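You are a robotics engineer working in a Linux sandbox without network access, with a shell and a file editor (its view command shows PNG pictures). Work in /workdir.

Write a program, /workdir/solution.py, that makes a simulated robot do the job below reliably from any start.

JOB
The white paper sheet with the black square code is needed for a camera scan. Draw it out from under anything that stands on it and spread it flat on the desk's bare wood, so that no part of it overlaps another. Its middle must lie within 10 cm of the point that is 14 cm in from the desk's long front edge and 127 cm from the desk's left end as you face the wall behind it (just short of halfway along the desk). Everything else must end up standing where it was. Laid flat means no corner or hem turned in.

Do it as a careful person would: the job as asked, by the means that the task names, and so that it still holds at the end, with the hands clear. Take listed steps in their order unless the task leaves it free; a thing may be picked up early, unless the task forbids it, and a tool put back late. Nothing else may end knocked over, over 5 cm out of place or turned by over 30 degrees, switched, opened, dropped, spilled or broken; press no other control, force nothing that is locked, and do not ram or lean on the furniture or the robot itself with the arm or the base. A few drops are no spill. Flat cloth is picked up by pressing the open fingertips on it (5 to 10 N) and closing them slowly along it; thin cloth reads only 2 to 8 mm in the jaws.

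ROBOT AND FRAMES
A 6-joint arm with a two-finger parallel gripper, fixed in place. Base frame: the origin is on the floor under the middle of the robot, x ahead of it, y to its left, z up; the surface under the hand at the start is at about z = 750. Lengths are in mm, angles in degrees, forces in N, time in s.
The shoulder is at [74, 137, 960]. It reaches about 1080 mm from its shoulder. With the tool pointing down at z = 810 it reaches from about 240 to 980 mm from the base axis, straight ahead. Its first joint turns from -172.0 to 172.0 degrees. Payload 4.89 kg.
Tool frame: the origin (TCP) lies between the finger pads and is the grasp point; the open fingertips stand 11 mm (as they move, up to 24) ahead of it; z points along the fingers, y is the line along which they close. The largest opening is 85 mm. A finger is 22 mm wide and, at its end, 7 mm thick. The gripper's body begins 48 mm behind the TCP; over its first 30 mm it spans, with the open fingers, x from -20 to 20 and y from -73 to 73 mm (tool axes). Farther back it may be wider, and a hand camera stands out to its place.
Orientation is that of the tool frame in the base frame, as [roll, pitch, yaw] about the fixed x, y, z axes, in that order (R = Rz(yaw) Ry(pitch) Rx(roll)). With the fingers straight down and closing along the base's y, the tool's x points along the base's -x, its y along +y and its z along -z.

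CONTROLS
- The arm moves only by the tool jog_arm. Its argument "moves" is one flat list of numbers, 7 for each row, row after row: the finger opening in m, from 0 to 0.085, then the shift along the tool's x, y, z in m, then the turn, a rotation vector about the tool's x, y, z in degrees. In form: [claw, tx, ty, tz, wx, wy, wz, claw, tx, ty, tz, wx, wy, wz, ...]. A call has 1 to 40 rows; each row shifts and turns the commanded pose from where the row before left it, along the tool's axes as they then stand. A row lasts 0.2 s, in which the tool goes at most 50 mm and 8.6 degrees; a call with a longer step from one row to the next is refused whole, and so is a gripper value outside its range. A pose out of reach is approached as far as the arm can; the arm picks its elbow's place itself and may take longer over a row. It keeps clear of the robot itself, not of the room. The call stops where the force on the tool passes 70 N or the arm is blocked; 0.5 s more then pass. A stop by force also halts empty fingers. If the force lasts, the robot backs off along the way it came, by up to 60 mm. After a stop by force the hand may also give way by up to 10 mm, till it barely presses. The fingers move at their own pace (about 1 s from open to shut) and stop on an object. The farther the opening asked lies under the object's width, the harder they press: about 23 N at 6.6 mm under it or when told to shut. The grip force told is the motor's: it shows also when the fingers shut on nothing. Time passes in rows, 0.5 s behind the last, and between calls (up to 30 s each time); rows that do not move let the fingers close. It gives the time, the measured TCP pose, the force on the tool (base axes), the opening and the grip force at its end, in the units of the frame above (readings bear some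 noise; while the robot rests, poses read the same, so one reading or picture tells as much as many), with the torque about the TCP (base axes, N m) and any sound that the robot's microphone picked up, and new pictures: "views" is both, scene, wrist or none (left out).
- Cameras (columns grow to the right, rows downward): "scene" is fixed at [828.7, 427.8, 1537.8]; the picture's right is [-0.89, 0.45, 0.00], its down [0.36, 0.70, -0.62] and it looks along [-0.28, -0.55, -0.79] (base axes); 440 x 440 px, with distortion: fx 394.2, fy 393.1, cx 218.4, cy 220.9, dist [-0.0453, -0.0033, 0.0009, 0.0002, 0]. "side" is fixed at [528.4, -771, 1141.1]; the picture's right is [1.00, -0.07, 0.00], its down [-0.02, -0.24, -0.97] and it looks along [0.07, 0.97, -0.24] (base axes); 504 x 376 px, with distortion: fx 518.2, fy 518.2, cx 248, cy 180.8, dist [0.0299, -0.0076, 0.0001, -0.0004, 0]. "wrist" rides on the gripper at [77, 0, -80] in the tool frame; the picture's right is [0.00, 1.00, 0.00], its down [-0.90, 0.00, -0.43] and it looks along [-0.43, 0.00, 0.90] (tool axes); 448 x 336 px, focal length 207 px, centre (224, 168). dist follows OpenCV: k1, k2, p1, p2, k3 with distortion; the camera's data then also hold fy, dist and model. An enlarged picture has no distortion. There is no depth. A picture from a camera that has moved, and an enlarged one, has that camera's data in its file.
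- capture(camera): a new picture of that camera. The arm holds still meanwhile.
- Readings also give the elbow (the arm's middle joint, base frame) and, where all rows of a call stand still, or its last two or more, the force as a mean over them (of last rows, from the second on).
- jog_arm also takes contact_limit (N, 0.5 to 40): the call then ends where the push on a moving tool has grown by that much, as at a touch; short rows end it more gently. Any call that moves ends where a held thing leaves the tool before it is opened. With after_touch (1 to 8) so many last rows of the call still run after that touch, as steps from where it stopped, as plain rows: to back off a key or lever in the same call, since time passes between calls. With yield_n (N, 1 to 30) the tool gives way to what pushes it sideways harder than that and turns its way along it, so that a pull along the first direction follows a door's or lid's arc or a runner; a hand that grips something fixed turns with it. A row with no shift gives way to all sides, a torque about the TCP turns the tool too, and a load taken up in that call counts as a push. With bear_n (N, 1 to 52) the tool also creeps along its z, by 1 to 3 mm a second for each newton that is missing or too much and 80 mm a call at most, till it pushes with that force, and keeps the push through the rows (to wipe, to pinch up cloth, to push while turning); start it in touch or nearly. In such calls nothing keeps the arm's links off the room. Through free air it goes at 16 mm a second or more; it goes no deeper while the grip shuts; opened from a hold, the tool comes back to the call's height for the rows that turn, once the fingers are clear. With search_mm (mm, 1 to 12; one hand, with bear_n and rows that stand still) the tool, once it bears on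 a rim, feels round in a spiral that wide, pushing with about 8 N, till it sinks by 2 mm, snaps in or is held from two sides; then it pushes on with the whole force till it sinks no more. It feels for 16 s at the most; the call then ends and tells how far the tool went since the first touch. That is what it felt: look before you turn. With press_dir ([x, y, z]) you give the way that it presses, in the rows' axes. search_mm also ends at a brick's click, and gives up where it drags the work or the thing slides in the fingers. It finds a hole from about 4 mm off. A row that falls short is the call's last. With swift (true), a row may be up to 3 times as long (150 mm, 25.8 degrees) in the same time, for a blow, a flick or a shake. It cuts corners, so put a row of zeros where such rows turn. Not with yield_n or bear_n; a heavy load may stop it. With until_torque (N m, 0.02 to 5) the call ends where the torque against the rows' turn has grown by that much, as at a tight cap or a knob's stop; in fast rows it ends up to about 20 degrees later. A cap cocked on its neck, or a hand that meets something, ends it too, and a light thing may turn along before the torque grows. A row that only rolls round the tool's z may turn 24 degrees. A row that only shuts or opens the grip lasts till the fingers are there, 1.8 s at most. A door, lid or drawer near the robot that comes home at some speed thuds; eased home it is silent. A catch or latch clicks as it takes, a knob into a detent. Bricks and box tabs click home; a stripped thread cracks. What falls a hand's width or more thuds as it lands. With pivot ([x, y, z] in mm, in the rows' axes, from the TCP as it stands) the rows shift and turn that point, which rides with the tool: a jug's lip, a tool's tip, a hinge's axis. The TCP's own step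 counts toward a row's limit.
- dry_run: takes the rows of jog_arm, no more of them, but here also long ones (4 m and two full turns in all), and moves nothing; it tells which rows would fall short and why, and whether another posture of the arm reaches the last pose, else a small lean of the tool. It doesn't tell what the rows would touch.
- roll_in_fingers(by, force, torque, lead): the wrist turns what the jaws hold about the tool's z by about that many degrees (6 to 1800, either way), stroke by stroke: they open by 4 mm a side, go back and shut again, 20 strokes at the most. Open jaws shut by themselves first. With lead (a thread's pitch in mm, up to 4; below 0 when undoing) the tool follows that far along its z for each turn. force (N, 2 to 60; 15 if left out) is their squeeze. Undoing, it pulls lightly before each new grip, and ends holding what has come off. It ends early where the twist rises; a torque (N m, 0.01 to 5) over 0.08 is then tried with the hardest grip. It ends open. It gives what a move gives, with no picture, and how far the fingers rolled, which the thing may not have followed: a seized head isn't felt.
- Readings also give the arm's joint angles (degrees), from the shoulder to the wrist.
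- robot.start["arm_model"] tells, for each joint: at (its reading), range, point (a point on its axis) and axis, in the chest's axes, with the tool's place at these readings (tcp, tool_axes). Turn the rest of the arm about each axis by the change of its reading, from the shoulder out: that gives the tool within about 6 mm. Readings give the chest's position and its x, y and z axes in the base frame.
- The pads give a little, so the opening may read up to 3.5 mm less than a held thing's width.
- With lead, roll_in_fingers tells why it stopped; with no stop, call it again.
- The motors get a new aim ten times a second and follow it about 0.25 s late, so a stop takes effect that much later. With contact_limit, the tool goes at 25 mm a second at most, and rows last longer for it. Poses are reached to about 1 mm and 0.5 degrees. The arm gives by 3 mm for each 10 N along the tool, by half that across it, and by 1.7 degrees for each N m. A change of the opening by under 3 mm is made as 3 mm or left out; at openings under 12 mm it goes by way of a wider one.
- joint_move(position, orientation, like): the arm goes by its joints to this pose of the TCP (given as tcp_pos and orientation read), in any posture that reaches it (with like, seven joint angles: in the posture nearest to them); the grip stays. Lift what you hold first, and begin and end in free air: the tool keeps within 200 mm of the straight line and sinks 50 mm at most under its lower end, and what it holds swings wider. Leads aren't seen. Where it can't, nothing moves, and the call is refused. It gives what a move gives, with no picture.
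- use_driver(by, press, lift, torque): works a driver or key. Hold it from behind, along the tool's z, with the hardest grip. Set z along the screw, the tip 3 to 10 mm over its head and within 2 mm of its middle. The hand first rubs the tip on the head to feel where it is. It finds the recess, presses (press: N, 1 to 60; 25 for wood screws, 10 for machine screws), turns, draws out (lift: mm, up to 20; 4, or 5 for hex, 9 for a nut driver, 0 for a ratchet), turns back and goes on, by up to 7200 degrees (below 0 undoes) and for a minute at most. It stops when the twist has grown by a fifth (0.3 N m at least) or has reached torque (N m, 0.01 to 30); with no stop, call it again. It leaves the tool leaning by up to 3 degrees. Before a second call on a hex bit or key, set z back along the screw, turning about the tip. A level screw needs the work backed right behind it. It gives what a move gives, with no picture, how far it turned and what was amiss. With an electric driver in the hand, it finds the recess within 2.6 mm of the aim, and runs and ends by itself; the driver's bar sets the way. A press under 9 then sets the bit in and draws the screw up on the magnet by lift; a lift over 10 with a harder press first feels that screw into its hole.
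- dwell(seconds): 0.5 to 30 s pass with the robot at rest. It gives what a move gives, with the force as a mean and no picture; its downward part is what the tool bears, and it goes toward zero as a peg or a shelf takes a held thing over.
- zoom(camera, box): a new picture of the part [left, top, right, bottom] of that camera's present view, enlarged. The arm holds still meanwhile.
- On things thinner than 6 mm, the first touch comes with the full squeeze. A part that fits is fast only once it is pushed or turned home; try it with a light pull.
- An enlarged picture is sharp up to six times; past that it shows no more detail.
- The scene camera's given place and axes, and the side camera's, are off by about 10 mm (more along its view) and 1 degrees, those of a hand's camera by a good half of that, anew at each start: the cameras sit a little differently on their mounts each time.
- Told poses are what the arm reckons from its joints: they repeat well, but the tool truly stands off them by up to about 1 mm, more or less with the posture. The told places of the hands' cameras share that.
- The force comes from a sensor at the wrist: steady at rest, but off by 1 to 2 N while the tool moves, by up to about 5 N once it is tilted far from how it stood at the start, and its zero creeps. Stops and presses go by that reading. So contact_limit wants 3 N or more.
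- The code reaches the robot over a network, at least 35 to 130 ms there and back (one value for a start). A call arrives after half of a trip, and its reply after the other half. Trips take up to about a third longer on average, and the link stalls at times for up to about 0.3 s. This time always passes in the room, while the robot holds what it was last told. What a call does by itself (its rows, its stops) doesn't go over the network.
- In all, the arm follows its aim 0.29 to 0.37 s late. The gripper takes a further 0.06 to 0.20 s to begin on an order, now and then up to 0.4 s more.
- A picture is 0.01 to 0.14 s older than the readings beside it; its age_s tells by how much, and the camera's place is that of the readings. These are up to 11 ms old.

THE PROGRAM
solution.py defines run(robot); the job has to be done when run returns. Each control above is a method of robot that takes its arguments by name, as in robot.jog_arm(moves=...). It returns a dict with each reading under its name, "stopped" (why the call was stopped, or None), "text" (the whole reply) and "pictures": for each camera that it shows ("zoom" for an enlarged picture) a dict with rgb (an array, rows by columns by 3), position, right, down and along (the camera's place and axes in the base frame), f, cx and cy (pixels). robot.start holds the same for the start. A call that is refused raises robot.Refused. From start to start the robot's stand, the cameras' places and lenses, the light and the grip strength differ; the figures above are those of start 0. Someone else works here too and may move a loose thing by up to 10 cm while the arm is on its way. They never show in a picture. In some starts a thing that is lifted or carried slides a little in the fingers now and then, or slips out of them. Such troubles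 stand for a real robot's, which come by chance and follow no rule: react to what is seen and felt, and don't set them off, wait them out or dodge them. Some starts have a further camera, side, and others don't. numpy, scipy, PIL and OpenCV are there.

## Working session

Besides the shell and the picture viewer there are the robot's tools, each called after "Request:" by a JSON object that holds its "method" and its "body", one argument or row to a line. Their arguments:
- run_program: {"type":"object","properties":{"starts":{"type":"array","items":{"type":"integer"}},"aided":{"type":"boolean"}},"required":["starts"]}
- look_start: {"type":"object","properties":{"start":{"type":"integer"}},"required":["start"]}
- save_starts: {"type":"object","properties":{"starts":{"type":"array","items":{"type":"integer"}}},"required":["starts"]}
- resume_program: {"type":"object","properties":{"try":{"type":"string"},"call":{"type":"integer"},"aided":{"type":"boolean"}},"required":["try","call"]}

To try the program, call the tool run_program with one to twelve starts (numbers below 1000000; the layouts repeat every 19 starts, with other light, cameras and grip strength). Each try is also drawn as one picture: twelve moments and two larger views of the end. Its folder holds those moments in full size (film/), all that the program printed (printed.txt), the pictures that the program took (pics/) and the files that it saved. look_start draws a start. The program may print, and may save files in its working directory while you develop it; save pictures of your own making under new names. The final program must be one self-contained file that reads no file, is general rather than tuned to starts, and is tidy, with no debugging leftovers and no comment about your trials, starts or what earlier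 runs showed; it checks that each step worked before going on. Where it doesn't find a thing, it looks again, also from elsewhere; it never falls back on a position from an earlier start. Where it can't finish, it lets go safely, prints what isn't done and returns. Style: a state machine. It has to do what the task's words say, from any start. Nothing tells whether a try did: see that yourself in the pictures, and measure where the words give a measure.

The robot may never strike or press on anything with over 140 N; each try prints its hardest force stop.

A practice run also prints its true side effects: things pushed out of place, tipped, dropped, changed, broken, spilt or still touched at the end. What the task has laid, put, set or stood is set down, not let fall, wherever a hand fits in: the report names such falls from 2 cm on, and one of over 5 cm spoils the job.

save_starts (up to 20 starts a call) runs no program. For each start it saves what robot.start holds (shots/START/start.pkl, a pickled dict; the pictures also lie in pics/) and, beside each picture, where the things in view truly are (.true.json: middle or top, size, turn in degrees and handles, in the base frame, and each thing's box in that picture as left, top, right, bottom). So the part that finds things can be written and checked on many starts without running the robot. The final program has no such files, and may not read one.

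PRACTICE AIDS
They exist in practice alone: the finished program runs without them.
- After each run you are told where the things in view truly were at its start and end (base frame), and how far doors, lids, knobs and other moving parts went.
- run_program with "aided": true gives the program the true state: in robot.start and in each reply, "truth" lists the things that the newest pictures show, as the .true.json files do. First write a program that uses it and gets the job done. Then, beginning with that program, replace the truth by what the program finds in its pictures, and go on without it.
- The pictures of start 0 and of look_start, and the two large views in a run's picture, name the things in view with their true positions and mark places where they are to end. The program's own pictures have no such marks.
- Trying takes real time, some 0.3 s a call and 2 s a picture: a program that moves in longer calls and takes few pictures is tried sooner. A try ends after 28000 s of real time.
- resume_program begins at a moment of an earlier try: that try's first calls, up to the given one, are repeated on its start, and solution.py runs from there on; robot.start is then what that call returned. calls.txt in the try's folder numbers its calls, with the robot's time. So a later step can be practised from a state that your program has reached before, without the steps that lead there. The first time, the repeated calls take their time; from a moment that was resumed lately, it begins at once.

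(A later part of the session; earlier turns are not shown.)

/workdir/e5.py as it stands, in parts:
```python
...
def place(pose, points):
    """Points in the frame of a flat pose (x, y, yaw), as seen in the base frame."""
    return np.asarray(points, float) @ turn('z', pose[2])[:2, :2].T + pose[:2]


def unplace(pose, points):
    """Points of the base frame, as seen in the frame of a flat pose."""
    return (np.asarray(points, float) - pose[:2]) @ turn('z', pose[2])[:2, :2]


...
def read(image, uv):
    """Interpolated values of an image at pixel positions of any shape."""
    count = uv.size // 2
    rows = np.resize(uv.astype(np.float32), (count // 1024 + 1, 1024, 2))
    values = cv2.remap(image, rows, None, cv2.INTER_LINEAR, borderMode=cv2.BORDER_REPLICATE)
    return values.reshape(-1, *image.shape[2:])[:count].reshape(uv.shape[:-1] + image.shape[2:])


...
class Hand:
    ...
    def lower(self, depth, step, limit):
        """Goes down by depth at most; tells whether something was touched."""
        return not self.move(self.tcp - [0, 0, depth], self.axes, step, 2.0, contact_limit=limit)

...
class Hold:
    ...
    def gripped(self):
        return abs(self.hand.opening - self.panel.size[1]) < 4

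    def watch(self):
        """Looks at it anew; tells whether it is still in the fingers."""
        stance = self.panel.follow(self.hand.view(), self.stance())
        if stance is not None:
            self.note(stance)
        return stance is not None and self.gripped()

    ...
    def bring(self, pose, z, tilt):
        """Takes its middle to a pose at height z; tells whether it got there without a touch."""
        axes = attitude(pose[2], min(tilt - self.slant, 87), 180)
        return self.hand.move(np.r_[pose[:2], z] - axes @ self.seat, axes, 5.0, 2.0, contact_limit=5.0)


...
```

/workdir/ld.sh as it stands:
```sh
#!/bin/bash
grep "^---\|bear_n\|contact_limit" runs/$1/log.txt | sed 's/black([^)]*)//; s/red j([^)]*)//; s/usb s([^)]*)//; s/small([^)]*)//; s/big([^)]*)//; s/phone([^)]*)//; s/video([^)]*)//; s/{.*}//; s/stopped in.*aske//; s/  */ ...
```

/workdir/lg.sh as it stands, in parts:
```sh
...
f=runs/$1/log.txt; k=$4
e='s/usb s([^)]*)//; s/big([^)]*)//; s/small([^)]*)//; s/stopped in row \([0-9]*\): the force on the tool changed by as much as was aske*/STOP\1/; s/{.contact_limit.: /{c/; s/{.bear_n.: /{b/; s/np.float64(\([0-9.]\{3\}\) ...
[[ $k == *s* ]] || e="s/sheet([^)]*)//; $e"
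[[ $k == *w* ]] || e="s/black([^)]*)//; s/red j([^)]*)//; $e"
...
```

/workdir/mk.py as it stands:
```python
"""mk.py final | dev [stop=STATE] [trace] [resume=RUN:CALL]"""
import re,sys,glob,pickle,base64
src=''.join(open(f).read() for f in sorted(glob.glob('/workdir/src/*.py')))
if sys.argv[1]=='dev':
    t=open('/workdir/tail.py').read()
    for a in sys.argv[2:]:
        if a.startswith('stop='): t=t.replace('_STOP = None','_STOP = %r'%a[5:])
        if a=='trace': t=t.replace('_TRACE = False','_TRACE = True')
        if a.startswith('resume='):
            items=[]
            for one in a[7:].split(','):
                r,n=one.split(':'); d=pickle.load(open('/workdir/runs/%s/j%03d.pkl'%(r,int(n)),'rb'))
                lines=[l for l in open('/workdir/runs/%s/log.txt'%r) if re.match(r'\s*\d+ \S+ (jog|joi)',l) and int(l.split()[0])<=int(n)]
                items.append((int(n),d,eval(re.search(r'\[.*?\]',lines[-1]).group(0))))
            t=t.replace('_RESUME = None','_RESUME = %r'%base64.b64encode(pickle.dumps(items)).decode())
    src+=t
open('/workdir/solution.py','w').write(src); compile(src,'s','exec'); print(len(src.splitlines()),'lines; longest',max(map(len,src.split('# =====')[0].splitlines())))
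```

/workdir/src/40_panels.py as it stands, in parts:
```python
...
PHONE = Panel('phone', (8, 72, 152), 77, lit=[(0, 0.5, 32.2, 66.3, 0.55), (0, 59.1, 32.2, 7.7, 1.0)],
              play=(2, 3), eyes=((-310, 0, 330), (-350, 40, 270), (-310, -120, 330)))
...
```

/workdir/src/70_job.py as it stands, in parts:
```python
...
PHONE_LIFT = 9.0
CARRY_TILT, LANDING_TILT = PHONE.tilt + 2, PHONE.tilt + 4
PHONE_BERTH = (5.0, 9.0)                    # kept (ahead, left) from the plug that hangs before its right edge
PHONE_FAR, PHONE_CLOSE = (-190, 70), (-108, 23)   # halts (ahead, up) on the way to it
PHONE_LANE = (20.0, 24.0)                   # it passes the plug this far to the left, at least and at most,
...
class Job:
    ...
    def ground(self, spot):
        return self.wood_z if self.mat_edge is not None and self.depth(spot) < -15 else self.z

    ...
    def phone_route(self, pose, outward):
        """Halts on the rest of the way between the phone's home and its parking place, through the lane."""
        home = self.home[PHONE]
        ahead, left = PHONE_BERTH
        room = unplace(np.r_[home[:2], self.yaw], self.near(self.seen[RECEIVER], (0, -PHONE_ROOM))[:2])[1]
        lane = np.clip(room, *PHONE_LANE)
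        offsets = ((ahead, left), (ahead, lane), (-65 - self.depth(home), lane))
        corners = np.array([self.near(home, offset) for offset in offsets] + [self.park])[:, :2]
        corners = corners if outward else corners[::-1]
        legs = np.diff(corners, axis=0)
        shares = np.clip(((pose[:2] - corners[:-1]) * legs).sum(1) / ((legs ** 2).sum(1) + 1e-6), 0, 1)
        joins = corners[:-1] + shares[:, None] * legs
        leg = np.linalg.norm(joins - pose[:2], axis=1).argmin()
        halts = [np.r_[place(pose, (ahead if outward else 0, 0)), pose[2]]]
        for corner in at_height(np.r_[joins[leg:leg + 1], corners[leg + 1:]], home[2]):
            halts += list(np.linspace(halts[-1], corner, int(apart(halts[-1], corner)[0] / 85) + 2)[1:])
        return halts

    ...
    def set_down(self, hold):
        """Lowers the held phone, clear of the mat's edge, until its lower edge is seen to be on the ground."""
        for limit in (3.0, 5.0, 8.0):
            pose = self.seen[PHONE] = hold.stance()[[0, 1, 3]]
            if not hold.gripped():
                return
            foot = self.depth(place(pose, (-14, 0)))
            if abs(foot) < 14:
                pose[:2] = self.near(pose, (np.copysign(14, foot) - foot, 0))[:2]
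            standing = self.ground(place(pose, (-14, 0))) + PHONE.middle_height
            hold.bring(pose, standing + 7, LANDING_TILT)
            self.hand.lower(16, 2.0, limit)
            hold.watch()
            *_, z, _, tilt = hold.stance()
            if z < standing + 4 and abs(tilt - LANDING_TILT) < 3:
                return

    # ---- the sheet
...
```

```bash
cd /workdir; python - <<'E'
p='src/70_job.py'; s=open(p).read()
s=s.replace("""        halts = [np.r_[place(pose, (ahead if outward else 0, 0)), pose[2]]]
""","""        lead = np.clip(ahead - unplace(home, pose[:2])[0], -PHONE_SWING, ahead if outward else 0)
        halts = [np.r_[place(pose, (lead, 0)), pose[2]]]
""")
s=s.replace("""CARRY_TILT, LANDING_TILT = PHONE.tilt + 2, PHONE.tilt + 4
""","""CARRY_TILT, LANDING_TILT = PHONE.tilt + 2, PHONE.tilt + 4
PHONE_SWING = 3.0                           # its middle comes this far forward when it is raised about its foot
""")
s=s.replace("""            pose = self.seen[PHONE] = hold.stance()[[0, 1, 3]]
            if not hold.gripped():
                return
""","""            pose = self.seen[PHONE] = hold.stance()[[0, 1, 3]]
            if not hold.gripped() or self.stands(hold, PHONE.tilt, 1.5, 2.0):
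                return
""")
s=s.replace("""            standing = self.ground(place(pose, (-14, 0))) + PHONE.middle_height
            hold.bring(pose, standing + 7, LANDING_TILT)
            self.hand.lower(16, 2.0, limit)
            hold.watch()
            *_, z, _, tilt = hold.stance()
            if z < standing + 4 and abs(tilt - LANDING_TILT) < 3:
                return
""","""            hold.bring(pose, self.standing_height(pose) + 7, LANDING_TILT)
            self.hand.lower(16, 2.0, limit)
            hold.watch()
            if self.stands(hold, LANDING_TILT, 3.0, 4.0):
                return

    def standing_height(self, pose):
        return self.ground(place(pose, (-14, 0))) + PHONE.middle_height

    def stands(self, hold, tilt, angle, gap):
        \"\"\"Whether the held phone is within an angle of this tilt and within a gap of the ground.\"\"\"
        stance = hold.stance()
        return abs(stance[4] - tilt) < angle and stance[2] < self.standing_height(stance[[0, 1, 3]]) + gap
""")
open(p,'w').write(s)
E
diff src/70_job.py old/src_091/70_job.py; python mk.py dev stop=DRAW_SHEET
```

```text
39d38
< PHONE_SWING = 3.0                           # its middle comes this far forward when it is raised about its foot
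260,261c259
<         lead = np.clip(ahead - unplace(home, pose[:2])[0], -PHONE_SWING, ahead if outward else 0)
<         halts = [np.r_[place(pose, (lead, 0)), pose[2]]]
---
>         halts = [np.r_[place(pose, (ahead if outward else 0, 0)), pose[2]]]
312c310
<             if not hold.gripped() or self.stands(hold, PHONE.tilt, 1.5, 2.0):
---
>             if not hold.gripped():
317c315,316
<             hold.bring(pose, self.standing_height(pose) + 7, LANDING_TILT)
---
>             standing = self.ground(place(pose, (-14, 0))) + PHONE.middle_height
>             hold.bring(pose, standing + 7, LANDING_TILT)
320c319,320
<             if self.stands(hold, LANDING_TILT, 3.0, 4.0):
---
>             *_, z, _, tilt = hold.stance()
>             if z < standing + 4 and abs(tilt - LANDING_TILT) < 3:
322,329d321
< 
<     def standing_height(self, pose):
<         return self.ground(place(pose, (-14, 0))) + PHONE.middle_height
< 
<     def stands(self, hold, tilt, angle, gap):
<         """Whether the held phone is within an angle of this tilt and within a gap of the ground."""
<         stance = hold.stance()
<         return abs(stance[4] - tilt) < angle and stance[2] < self.standing_height(stance[[0, 1, 3]]) + gap
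1364 lines; longest 113
```

Request:
{"method": "run_program", "body": {
  "starts": [25276,10496],
  "aided": true
}}

```text
start 25276: the program ran to its end; ended at 194 s after 135 calls; force stops 0; side effects: phone was pushed out of place; picture: runs/094_start25276/film.png
truly, at the start (base frame, mm): marker sheet middle [917.0, 63.0, 753.0], its own corners [[877.0, 240.0, 753.0], [763.0, -34.0, 753.0], [957.0, -115.0, 753.0], [1071.0, 159.0, 754.0]], 100% lying open; desk front strip top [600.0, -320.0, 750.0], turned -90.0 degrees; propeller nut middle [659.0, 397.0, 907.0], turned -90.0 degrees; lock nut middle [857.0, -106.0, 877.0], turned -90.0 degrees; aisle side propeller middle [851.0, -90.0, 870.0], turned -90.0 degrees; aisle side small motor middle [857.0, -106.0, 857.0], turned to 0.0 degrees (shut 0.0, open 360.0); aisle side heavy motor middle [659.0, 397.0, 860.0], turned to -0.0 degrees (shut 0.0, open 360.0); inner whip aerial middle [962.0, 131.0, 875.0], turned to -0.0 degrees (shut 0.0, open 75.0); phone middle [930.0, 24.0, 828.0], turned -93.0 degrees; outer whip aerial middle [961.0, 207.0, 877.0], turned to -0.0 degrees (shut 0.0, open 75.0); video receiver middle [938.0, 172.0, 793.0], turned -89.0 degrees; usb stick middle [844.0, 294.0, 758.0], turned -4.0 degrees; propeller nut middle [1035.0, 64.0, 911.0], turned -90.0 degrees; phone stand middle [965.0, 22.0, 784.0], turned to 44.0 degrees (shut 0.0, open 44.0); inner heavy motor middle [1035.0, 64.0, 864.0], turned to -0.0 degrees (shut 0.0, open 360.0)
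truly, at the end (base frame, mm): marker sheet middle [917.0, 63.0, 753.0], its own corners [[877.0, 240.0, 753.0], [763.0, -34.0, 753.0], [957.0, -115.0, 753.0], [1071.0, 159.0, 754.0]], 100% lying open; desk front strip top [600.0, -320.0, 750.0], turned -90.0 degrees; phone middle [709.0, -274.0, 825.0], turned -92.0 degrees; phone stand middle [744.0, -275.0, 781.0], turned to 44.0 degrees (shut 0.0, open 44.0); lock nut middle [857.0, -106.0, 877.0], turned -90.0 degrees; flight pack middle [760.0, -532.0, 768.0], turned -97.0 degrees; aisle side small motor middle [857.0, -106.0, 857.0], turned to 0.0 degrees (shut 0.0, open 360.0); aisle side propeller middle [851.0, -90.0, 870.0], turned -90.0 degrees; orange pack plus lead middle [758.0, -616.0, 761.0]; orange pack minus lead middle [765.0, -614.0, 761.0]
truly, parts that move: aisle side small motor turns from 0 (shut) to 360 (open) degrees: 0 at the start, 0 to 0 on the way, 0 at the end; aisle side heavy motor turns from 0 (shut) to 360 (open) degrees: -0 at the start, -0 to -0 on the way, -0 at the end; inner whip aerial turns from 0 (shut) to 75 (open) degrees: -0 at the start, -0.1 to -0 on the way, -0.1 at the end; outer whip aerial turns from 0 (shut) to 75 (open) degrees: -0 at the start, -0 to -0 on the way, -0 at the end; phone stand turns from 0 (shut) to 44 (open) degrees: 44 at the start, 43.9 to 44 on the way, 44 at the end; inner heavy motor turns from 0 (shut) to 360 (open) degrees: -0 at the start, -0 to -0 on the way, -0 at the end; battery strap turns from 0 (shut) to 150 (open) degrees: -0 at the start, -0 to -0 on the way, -0 at the end; outer small motor turns from 0 (shut) to 360 (open) degrees: -0 at the start, -0 to -0 on the way, -0 at the end
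The phone has slipped; taking a new hold.
The phone has slipped; taking a new hold.
The phone has slipped; taking a new hold.
The phone has slipped; taking a new hold.
Done: the sheet lies flat in its place and the other things are back where they were.

start 10496: the program ran to its end; ended at 129 s after 84 calls; force stops 0; side effects: phone was pushed out of place; picture: runs/094_start10496/film.png
truly, at the start (base frame, mm): marker sheet middle [917.0, 13.0, 753.0], its own corners [[877.0, 190.0, 753.0], [763.0, -84.0, 753.0], [957.0, -165.0, 753.0], [1071.0, 110.0, 754.0]], 100% lying open; desk front strip top [600.0, -370.0, 750.0], turned -90.0 degrees
truly, at the end (base frame, mm): marker sheet middle [917.0, 13.0, 753.0], its own corners [[877.0, 190.0, 753.0], [763.0, -84.0, 753.0], [957.0, -165.0, 753.0], [1071.0, 110.0, 754.0]], 100% lying open; desk front strip top [600.0, -370.0, 750.0], turned -90.0 degrees; phone middle [709.0, -325.0, 825.0], turned -92.0 degrees; phone stand middle [743.0, -327.0, 781.0], turned to 44.0 degrees (shut 0.0, open 44.0); flight pack middle [760.0, -582.0, 768.0], turned -97.0 degrees; lock nut middle [857.0, -156.0, 877.0], turned -90.0 degrees; aisle side small motor middle [857.0, -156.0, 857.0], turned to 0.0 degrees (shut 0.0, open 360.0); aisle side propeller middle [851.0, -140.0, 870.0], turned -90.0 degrees; orange pack plus lead middle [758.0, -666.0, 761.0]; orange pack minus lead middle [765.0, -664.0, 761.0]
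truly, parts that move: aisle side small motor turns from 0 (shut) to 360 (open) degrees: 0 at the start, 0 to 0 on the way, 0 at the end; battery strap turns from 0 (shut) to 150 (open) degrees: -0 at the start, -0 to -0 on the way, -0 at the end; outer small motor turns from 0 (shut) to 360 (open) degrees: -0 at the start, -0 to -0 on the way, -0 at the end; phone stand turns from 0 (shut) to 44 (open) degrees: 44 at the start, 43.8 to 44 on the way, 44 at the end; inner whip aerial turns from 0 (shut) to 75 (open) degrees: -0 at the start, -0.1 to -0 on the way, -0.1 at the end; receiver power button slides from 0 (shut) to 1 (open) mm: -0 at the start, -0 to -0 on the way, -0 at the end; receiver search button slides from 0 (shut) to 1 (open) mm: -0 at the start, -0 to -0 on the way, -0 at the end; receiver band button slides from 0 (shut) to 1 (open) mm: -0 at the start, -0 to -0 on the way, -0 at the end
The phone has slipped; taking a new hold.
Done: the sheet lies flat in its place and the other things are back where they were.
```

```bash
cd /workdir; sed -n '/PARK_PHONE/,$p' runs/094_start25276/log.txt | sed -e 's/ small([^)]*)//; s/ big([^)]*)//; s/ video([^)]*)//; s/ sheet([^)]*)//; s/ black([^)]*)//; s/ red j([^)]*)//; s/stopped in row/STOP/' | cut -c1-175 | head -150
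```

```text
    -> PARK_PHONE {'sheet': [917.1, 61.6, -22.6], 'phone': [928.7, 23.6, -3.0], 'receiver': [939.5, 171.0, 0.9]}
    mount [ -0.7  -0.8 -18.1   0.3   0.5  -0.1] z 753.2351664495288 yaw -0.04694336935986598 mat [782.3   5.5   1.7] goal [614.  -29.4  -0. ] park [ 698.8 -274.5  753.2]
=== call 27 PARK_PHONE
 28 40.9 jog [714.9, 23.6, 1033.7] [-179.9, 17.7, -179.8] F [0.4, -0.2, 0.1] op 85.3 0.0    
 29 zoom phone(930,24,828 y-3 t77)
 30 43.9 jog [479.6, -80.5, 1053.2] [179.9, 0.5, -180.0] F [0.4, 0.1, 0.1] op 85.3 0.1    
 31 47.8 joi [619.8, -81.3, 1003.8] [179.9, -60.2, 0.1] F [1.8, -0.5, 0.9] op 85.3 0.1    
 32 50.0 jog [734.9, 34.2, 878.2] [-179.7, -77.8, -3.3] F [2.8, -0.8, 1.4] op 85.3 0.1    
 33 zoom phone(930,24,828 y-3 t77)
 34 52.6 jog [819.0, 29.6, 832.4] [-179.7, -77.8, -3.3] F [2.7, -1.2, 1.4] op 85.3 0.0    
 35 zoom phone(930,24,828 y-3 t77)
 36 58.9 jog [926.8, 23.3, 810.1] [179.3, -78.3, -2.3] F [2.6, -0.8, 1.3] op 85.3 0.1 {'contact_limit': 6.0}   
 37 60.2 jog [926.6, 23.4, 810.2] [179.5, -78.2, -2.4] F [2.5, -0.6, 1.3] op 72.0 24.8    
 38 capture phone(930,23,828 y-3 t77)
    held True [929.3  23.  828.4  -2.9  77.2] seat [18.3  0.3 -1.1] -1.0
 39 61.7 jog [932.2, 23.2, 818.6] [-179.5, -80.1, -3.6] F [2.7, -0.5, 1.3] op 72.0 12.2 {'contact_limit': 5.0}   
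 40 capture phone(936,23,828 y-3 t77)
    held True [935.   22.8 828.1  -3.1  76.9] seat [9.9 0.3 1.2] -3.2
 41 63.2 jog [931.4, 33.2, 827.5] [-179.3, -82.1, -3.8] F [2.9, -1.1, -0.3] op 72.0 24.8 {'contact_limit': 5.0}   
 42 capture phone(935,33,837 y-3 t79)
    held True [934.5  32.8 837.3  -3.1  79. ] seat [10.1  0.2  1.7] -3.1
 43 64.7 jog [930.3, 48.3, 827.3] [-179.2, -82.1, -3.9] F [2.5, -0.8, -0.8] op 72.0 24.7 {'contact_limit': 5.0}   
 44 capture phone(934,48,837 y-3 t79)
    held True [933.2  47.8 837.1  -3.1  79. ] seat [10.1  0.3  1.6] -3.1
 45 68.5 jog [859.6, 47.7, 828.3] [-179.2, -82.1, -3.8] F [2.6, -1.0, -0.8] op 72.0 24.6 {'contact_limit': 5.0}   
 46 capture phone(863,48,838 y-3 t79)
    held True [863.   47.2 837.5  -3.   78.8] seat [9.6 0.3 2.2] -3.3
 47 69.8 jog [859.7, 47.4, 824.8] [176.9, -84.1, 0.0] F [2.4, -1.0, -0.2] op 72.0 24.6 {'contact_limit': 5.0}   
 48 71.7 jog [859.9, 47.4, 819.1] [177.7, -84.1, -0.8] F [2.6, -1.0, 2.0] op 72.0 24.5 {'contact_limit': 3.0} STOP 6: the force on the tool changed by as much as was aske  
 49 capture phone(863,47,829 y-3 t81)
    held True [863.3  46.8 828.6  -3.1  80.3] seat [9.8 0.4 2.4] -3.8
 50 73.2 jog [859.7, 47.4, 819.0] [175.8, -84.5, 1.1] F [2.5, -0.7, 1.5] op 85.3 0.1    
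 51 75.1 jog [780.4, 51.7, 827.0] [175.8, -84.4, 1.1] F [2.5, -0.8, 1.3] op 85.3 0.0    
 52 76.8 jog [669.3, 57.5, 878.5] [-179.6, -77.8, -3.3] F [2.8, -0.7, 1.2] op 85.3 0.1    
    -> PARK_PHONE {'sheet': [917.1, 61.6, -22.6], 'phone': [863.0, 47.2, -3.0], 'receiver': [939.5, 171.0, 0.9]}
=== call 52 PARK_PHONE
 53 77.7 jog [669.3, 57.4, 879.6] [179.3, -78.2, -2.3] F [2.8, -0.9, 1.2] op 85.3 0.1    
 54 zoom phone(868,47,828 y-3 t77) usb s(844,294,758 y86 t90)
 55 79.7 jog [670.9, 57.7, 879.5] [-179.6, -77.8, -3.9] F [2.7, -0.8, 1.3] op 85.3 0.1    
 56 zoom phone(868,47,828 y-3 t77) usb s(844,294,758 y86 t90)
 57 82.3 jog [754.4, 53.5, 832.1] [179.2, -78.3, -2.8] F [2.7, -0.4, 1.5] op 85.3 0.0    
 58 zoom phone(868,47,828 y-3 t77)
 59 88.7 jog [864.4, 46.4, 809.0] [180.0, -78.0, -3.2] F [2.4, -1.0, 1.4] op 85.3 0.2 {'contact_limit': 6.0}   
 60 90.0 jog [864.8, 47.4, 808.8] [179.9, -78.0, -3.1] F [2.1, -1.1, 1.8] op 72.0 24.7    
 61 capture phone(868,47,828 y-3 t77)
    held True [867.5  47.  828.2  -3.2  76.9] seat [19.5  0.2 -1.4] -1.1
 62 91.5 jog [871.1, 46.1, 817.6] [-178.5, -79.8, -4.7] F [2.5, -1.0, -0.4] op 72.0 25.2 {'contact_limit': 5.0}   
 63 capture phone(874,46,837 y-3 t79)
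    held True [873.   45.5 836.9  -3.2  78.7] seat [19.4  0.4 -1.5] -1.1
 64 92.6 jog [867.0, 47.9, 818.2] [-179.7, -80.3, -3.5] F [2.7, -1.2, -0.7] op 72.0 24.0 {'contact_limit': 5.0}   
 65 capture phone(869,48,838 y-3 t79)
    held True [869.3  47.8 837.5  -3.2  78.8] seat [19.4 -0.  -1. ] -1.5
 66 96.7 jog [790.4, 47.3, 817.9] [179.0, -80.6, -2.2] F [2.3, -0.9, -0.7] op 72.0 24.5 {'contact_limit': 5.0}   
 67 capture phone(793,47,837 y-3 t79)
    held True [792.9  46.9 836.7  -3.2  79.1] seat [19.   0.3 -0.6] -1.5
 68 100.8 jog [713.7, 47.9, 818.8] [-178.2, -80.8, -4.9] F [2.7, -1.0, -0.3] op 72.0 25.1 {'contact_limit': 5.0}   
 69 capture phone(716,48,833 y-3 t79) usb s(844,294,758 y86 t90)
    held True [716.3  47.4 832.4  -3.1  78.2] seat [13.9  0.3  0.4] -2.6
 70 105.1 jog [710.3, -31.9, 823.4] [179.1, -81.4, -1.9] F [2.6, -1.0, -0.2] op 72.0 24.1 {'contact_limit': 5.0}   
 71 capture phone(713,-32,828 y-3 t78)
    held True [712.4 -32.2 827.8  -2.8  78.2] seat [4.7 0.2 1.4] -3.2
 72 106.4 jog [711.1, -32.1, 827.2] [178.8, -84.0, -1.7] F [2.5, -0.9, -0.8] op 72.0 25.4 {'contact_limit': 5.0}   
 73 108.2 jog [710.5, -32.1, 821.2] [179.3, -84.0, -2.1] F [2.7, -1.2, 1.4] op 72.0 25.1 {'contact_limit': 3.0} STOP 6: the force on the tool changed by as much as was aske  
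 74 capture phone(713,-32,826 y-3 t81)
    held True [713.1 -32.5 825.4  -2.8  80.3] seat [4.5 0.3 2.1] -3.7
 75 109.7 jog [710.5, -32.0, 821.3] [179.2, -84.0, -2.1] F [2.6, -0.8, 1.5] op 85.3 0.1    
 76 111.5 jog [631.5, -27.8, 829.4] [179.1, -84.0, -1.9] F [2.8, -1.1, 1.0] op 85.3 0.0    
 77 113.2 jog [518.3, -22.7, 878.9] [-179.8, -78.1, -3.3] F [2.5, -1.1, 1.2] op 85.3 0.1    
    -> PARK_PHONE {'sheet': [917.1, 61.6, -22.6], 'phone': [712.4, -32.2, -2.8], 'receiver': [939.5, 171.0, 0.9]}
=== call 77 PARK_PHONE
 78 114.2 jog [518.4, -22.9, 879.1] [-179.9, -78.2, -2.7] F [2.6, -0.9, 1.0] op 85.3 0.0    
 79 zoom phone(719,-32,825 y-3 t77)
 80 116.1 jog [523.8, -20.8, 879.2] [-178.9, -77.8, -4.4] F [2.7, -0.8, 1.2] op 85.3 0.1    
 81 zoom phone(719,-32,825 y-3 t77)
 82 118.6 jog [604.1, -28.4, 832.5] [179.2, -77.9, -2.0] F [2.6, -1.3, 1.3] op 85.3 0.1    
 83 zoom phone(719,-32,825 y-3 t77) usb s(844,294,758 y86 t90)
 84 125.0 jog [714.0, -31.1, 808.9] [179.4, -77.9, -2.2] F [2.5, -0.8, 1.3] op 85.3 0.1 {'contact_limit': 6.0}   
 85 126.3 jog [713.9, -31.2, 809.0] [179.3, -77.9, -2.2] F [2.0, -1.2, 1.4] op 72.0 24.3    
 86 capture phone(719,-31,825 y-2 t77)
    held True [718.6 -31.7 825.1  -2.9  76.9] seat [16.8  0.3  1.2] -1.0
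 87 127.8 jog [719.5, -33.0, 820.0] [-178.8, -79.9, -4.5] F [2.6, -1.2, -0.7] op 72.0 24.4 {'contact_limit': 5.0}   
 88 capture phone(725,-33,826 y-2 t77)
    held True [724.7 -33.8 826.1  -3.3  77. ] seat [6.9 0.4 4.1] -2.9
 89 129.3 jog [719.4, -33.0, 820.4] [-178.9, -79.9, -4.4] F [2.4, -1.1, 0.9] op 85.3 0.1    
 90 131.2 jog [641.1, -28.8, 834.1] [-179.0, -79.9, -4.3] F [2.8, -0.6, 1.1] op 85.3 0.0    
 91 132.7 jog [530.6, -22.8, 878.8] [-179.6, -78.4, -3.4] F [2.9, -0.7, 1.1] op 85.3 0.0    
    -> PARK_PHONE {'sheet': [917.1, 61.6, -22.6], 'phone': [724.7, -33.8, -3.3], 'receiver': [939.5, 171.0, 0.9]}
=== call 91 PARK_PHONE
 92 133.6 jog [531.1, -23.2, 879.1] [179.3, -77.8, -2.3] F [2.7, -0.8, 1.0] op 85.3 0.1    
 93 zoom phone(724,-33,825 y-2 t78)
 94 135.5 jog [528.7, -23.0, 879.0] [179.2, -77.8, -2.3] F [2.7, -0.8, 1.3] op 85.3 0.1    
 95 zoom phone(724,-33,825 y-2 t78)
 96 138.0 jog [611.7, -28.3, 832.6] [-178.5, -78.1, -4.0] F [2.0, -0.8, 1.2] op 85.3 0.0    
 97 zoom phone(724,-33,825 y-2 t78) usb s(844,294,758 y86 t90)
 98 144.3 jog [722.2, -32.7, 809.9] [179.0, -78.2, -1.1] F [2.4, -0.7, 1.2] op 85.3 0.0 {'contact_limit': 6.0}   
 99 145.8 jog [722.1, -32.7, 809.9] [179.0, -78.2, -1.1] F [2.1, -0.7, 1.1] op 72.0 25.0    
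100 capture phone(725,-33,825 y-2 t77)
    held True [724.7 -33.  824.9  -2.1  77.1] seat [15.2  0.3 -0.6] -1.1
101 147.3 jog [727.7, -33.1, 822.5] [179.9, -80.2, -2.0] F [2.7, -0.7, 0.8] op 72.8 0.1 {'contact_limit': 5.0}   
102 capture phone(730,-33,826 y-2 t79)
    held True [731.7 -33.1 824.7  -2.1  78.8] seat [ 2.9 -0.1  3.5] -1.4
103 148.7 jog [727.9, -33.5, 829.1] [179.5, -82.2, -1.6] F [2.4, -1.1, -0.4] op 72.3 24.1 {'contact_limit': 5.0}   
104 150.4 jog [728.3, -33.4, 822.6] [179.1, -82.3, -1.1] F [3.0, -0.9, 1.4] op 72.3 25.1 {'contact_limit': 3.0} STOP 6: the force on the tool changed by as much as was aske  
105 capture phone(730,-33,826 y-2 t81)
    held True [731.7 -33.4 825.6  -2.   80.7] seat [ 3.4 -0.1  3. ] -1.6
106 151.9 jog [728.3, -33.4, 822.6] [179.1, -82.3, -1.1] F [2.9, -1.0, 1.3] op 85.3 0.0    
107 153.8 jog [648.7, -30.2, 833.7] [178.9, -82.3, -1.0] F [3.1, -1.0, 1.4] op 85.3 0.1    
108 155.3 jog [537.4, -25.6, 878.9] [-178.7, -77.9, -3.8] F [3.1, -1.3, 0.9] op 85.3 0.1    
    -> PARK_PHONE {'sheet': [917.1, 61.6, -22.6], 'phone': [731.7, -33.1, -2.1], 'receiver': [939.5, 171.0, 0.9]}
=== call 108 PARK_PHONE
109 156.2 jog [538.5, -26.1, 879.1] [-178.6, -77.9, -3.4] F [2.6, -0.9, 0.8] op 85.3 0.0    
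110 zoom phone(733,-32,826 y-1 t79)
111 158.1 jog [537.3, -28.0, 878.9] [178.1, -78.1, 0.4] F [2.5, -0.7, 1.0] op 85.3 0.1    
112 zoom phone(733,-32,826 y-1 t79)
113 160.7 jog [618.2, -29.4, 832.5] [-178.4, -78.0, -3.0] F [2.7, -0.9, 1.1] op 85.3 0.1    
114 zoom phone(733,-32,826 y-1 t79) usb s(844,294,758 y86 t90)
115 167.0 jog [728.9, -31.6, 809.4] [179.4, -77.9, -0.8] F [2.4, -1.0, 0.5] op 85.3 0.1 {'contact_limit': 6.0}   
116 168.3 jog [728.7, -32.2, 809.3] [179.2, -78.0, -0.5] F [2.7, -0.8, 0.8] op 72.0 25.0    
117 capture phone(733,-32,826 y-1 t80)
    held True [732.5 -32.7 825.2  -1.3  79.2] seat [16.4  0.5  0.5] 1.2
118 169.8 jog [734.4, -31.6, 821.2] [179.1, -78.0, -0.4] F [2.2, -0.9, -0.3] op 72.0 24.2 {'contact_limit': 5.0}   
119 capture phone(738,-31,838 y-1 t79)
    held True [737.5 -31.9 837.8  -1.3  79.5] seat [16.9  0.2 -0.4] 1.5
120 171.9 jog [709.5, -32.0, 820.8] [-179.9, -77.5, -2.7] F [2.6, -0.6, -0.5] op 72.0 25.1 {'contact_limit': 5.0}   
121 capture phone(714,-32,837 y-3 t79)
    held True [713.6 -32.6 836.9  -2.6  78.6] seat [16.6  0.4  0.5] 1.1
122 176.2 jog [703.3, -111.4, 821.3] [180.0, -77.5, -3.2] F [2.6, -0.6, -0.6] op 72.0 25.1 {'contact_limit': 5.0}   
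123 capture phone(707,-111,838 y-3 t79)
    held True [ 707.2 -111.8  837.2   -3.2   78.7] seat [16.4  0.2  0.4] 1.2
124 180.5 jog [699.3, -192.5, 821.3] [178.9, -77.9, -2.1] F [2.6, -0.9, -0.2] op 72.0 25.1 {'contact_limit': 5.0}   
125 capture phone(703,-192,838 y-3 t79)
    held True [ 702.1 -193.   837.9   -3.2   79.5] seat [16.8  0.4 -0.7] 1.6
126 184.8 jog [697.0, -274.4, 820.6] [-180.0, -77.4, -2.6] F [2.3, -0.5, -0.6] op 72.0 24.4 {'contact_limit': 5.0}   
127 capture phone(701,-274,837 y-3 t79)
    held True [ 700.1 -275.   837.2   -2.6   79.3] seat [16.9  0.4 -0.6] 1.9
128 186.0 jog [697.2, -274.3, 815.4] [179.3, -79.1, -1.9] F [2.6, -0.6, -0.3] op 72.0 25.0 {'contact_limit': 5.0}   
129 187.9 jog [697.4, -274.3, 809.5] [-178.8, -79.3, -3.8] F [2.2, -0.6, 1.1] op 72.0 25.4 {'contact_limit': 3.0} STOP 6: the force on the tool changed by as much as was aske 
130 capture phone(701,-274,826 y-3 t81)
    held True [ 699.8 -274.7  826.    -2.6   81.2] seat [16.6  0.2 -0.7] 1.9
131 189.3 jog [697.4, -274.3, 809.5] [-178.8, -79.3, -3.8] F [2.4, -0.8, 1.1] op 85.3 0.1    
132 191.2 jog [619.1, -270.9, 824.2] [-179.0, -79.3, -3.6] F [2.8, -0.9, 1.2] op 85.3 0.0    
133 192.9 jog [506.1, -265.7, 879.8] [-179.6, -78.1, -3.3] F [2.3, -0.7, 1.3] op 85.3 0.1    
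    -> PARK_PHONE {'sheet': [917.1, 61.6, -22.6], 'phone': [700.1, -275.0, -2.6], 'receiver': [939.5, 171.0, 0.9]}
=== call 133 PARK_PHONE
134 193.8 jog [506.2, -265.8, 878.6] [178.5, -77.9, -0.9] F [2.5, -0.6, 1.2] op 85.3 0.1    
135 zoom phone(709,-274,825 y-2 t77)
    -> DRAW_SHEET {'sheet': [917.1, 61.6, -22.6], 'phone': [705.8, -274.8, -2.6], 'receiver': [939.5, 171.0, 0.9]}
=== call 135 DRAW_SHEET
```

```bash
cd /workdir; python - <<'E'
p='src/70_job.py'; s=open(p).read()
s=s.replace("""        lead = np.clip(ahead - unplace(home, pose[:2])[0], -PHONE_SWING, ahead if outward else 0)
""","""        behind = unplace(home, pose[:2])[0]
        lead = np.clip(ahead - behind, -PHONE_SWING, ahead) if behind > -ahead else 0.0
""")
s=s.replace("""        \"\"\"Halts on the rest of the way between the phone's home and its parking place, through the lane.\"\"\"
""","""        \"\"\"Halts on the rest of the way between the phone's home and its parking place, through the lane.

        The first is for lifting it; behind the plug, that goes toward the berth and never further back.
        \"\"\"
""")
open(p,'w').write(s)
E
sed -n 244,270p src/70_job.py; python mk.py final; rm -rf old/src_095; cp -r src old/src_095; python -m pyflakes solution.py 2>&1 | head
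```

```text
        pose = self.face_phone(PHONE_FAR) if self.hand.flipped else None
        return self.locate(PHONE) if pose is None else pose

    def phone_route(self, pose, outward):
        """Halts on the rest of the way between the phone's home and its parking place, through the lane.

        The first is for lifting it; behind the plug, that goes toward the berth and never further back.
        """
        home = self.home[PHONE]
        ahead, left = PHONE_BERTH
        room = unplace(np.r_[home[:2], self.yaw], self.near(self.seen[RECEIVER], (0, -PHONE_ROOM))[:2])[1]
        lane = np.clip(room, *PHONE_LANE)
        offsets = ((ahead, left), (ahead, lane), (-65 - self.depth(home), lane))
        corners = np.array([self.near(home, offset) for offset in offsets] + [self.park])[:, :2]
        corners = corners if outward else corners[::-1]
        legs = np.diff(corners, axis=0)
        shares = np.clip(((pose[:2] - corners[:-1]) * legs).sum(1) / ((legs ** 2).sum(1) + 1e-6), 0, 1)
        joins = corners[:-1] + shares[:, None] * legs
        leg = np.linalg.norm(joins - pose[:2], axis=1).argmin()
        behind = unplace(home, pose[:2])[0]
        lead = np.clip(ahead - behind, -PHONE_SWING, ahead) if behind > -ahead else 0.0
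        halts = [np.r_[place(pose, (lead, 0)), pose[2]]]
        for corner in at_height(np.r_[joins[leg:leg + 1], corners[leg + 1:]], home[2]):
            halts += list(np.linspace(halts[-1], corner, int(apart(halts[-1], corner)[0] / 85) + 2)[1:])
        return halts

    def carry_phone(self, outward):
1284 lines; longest 113
python3.13: No module named pyflakes
```

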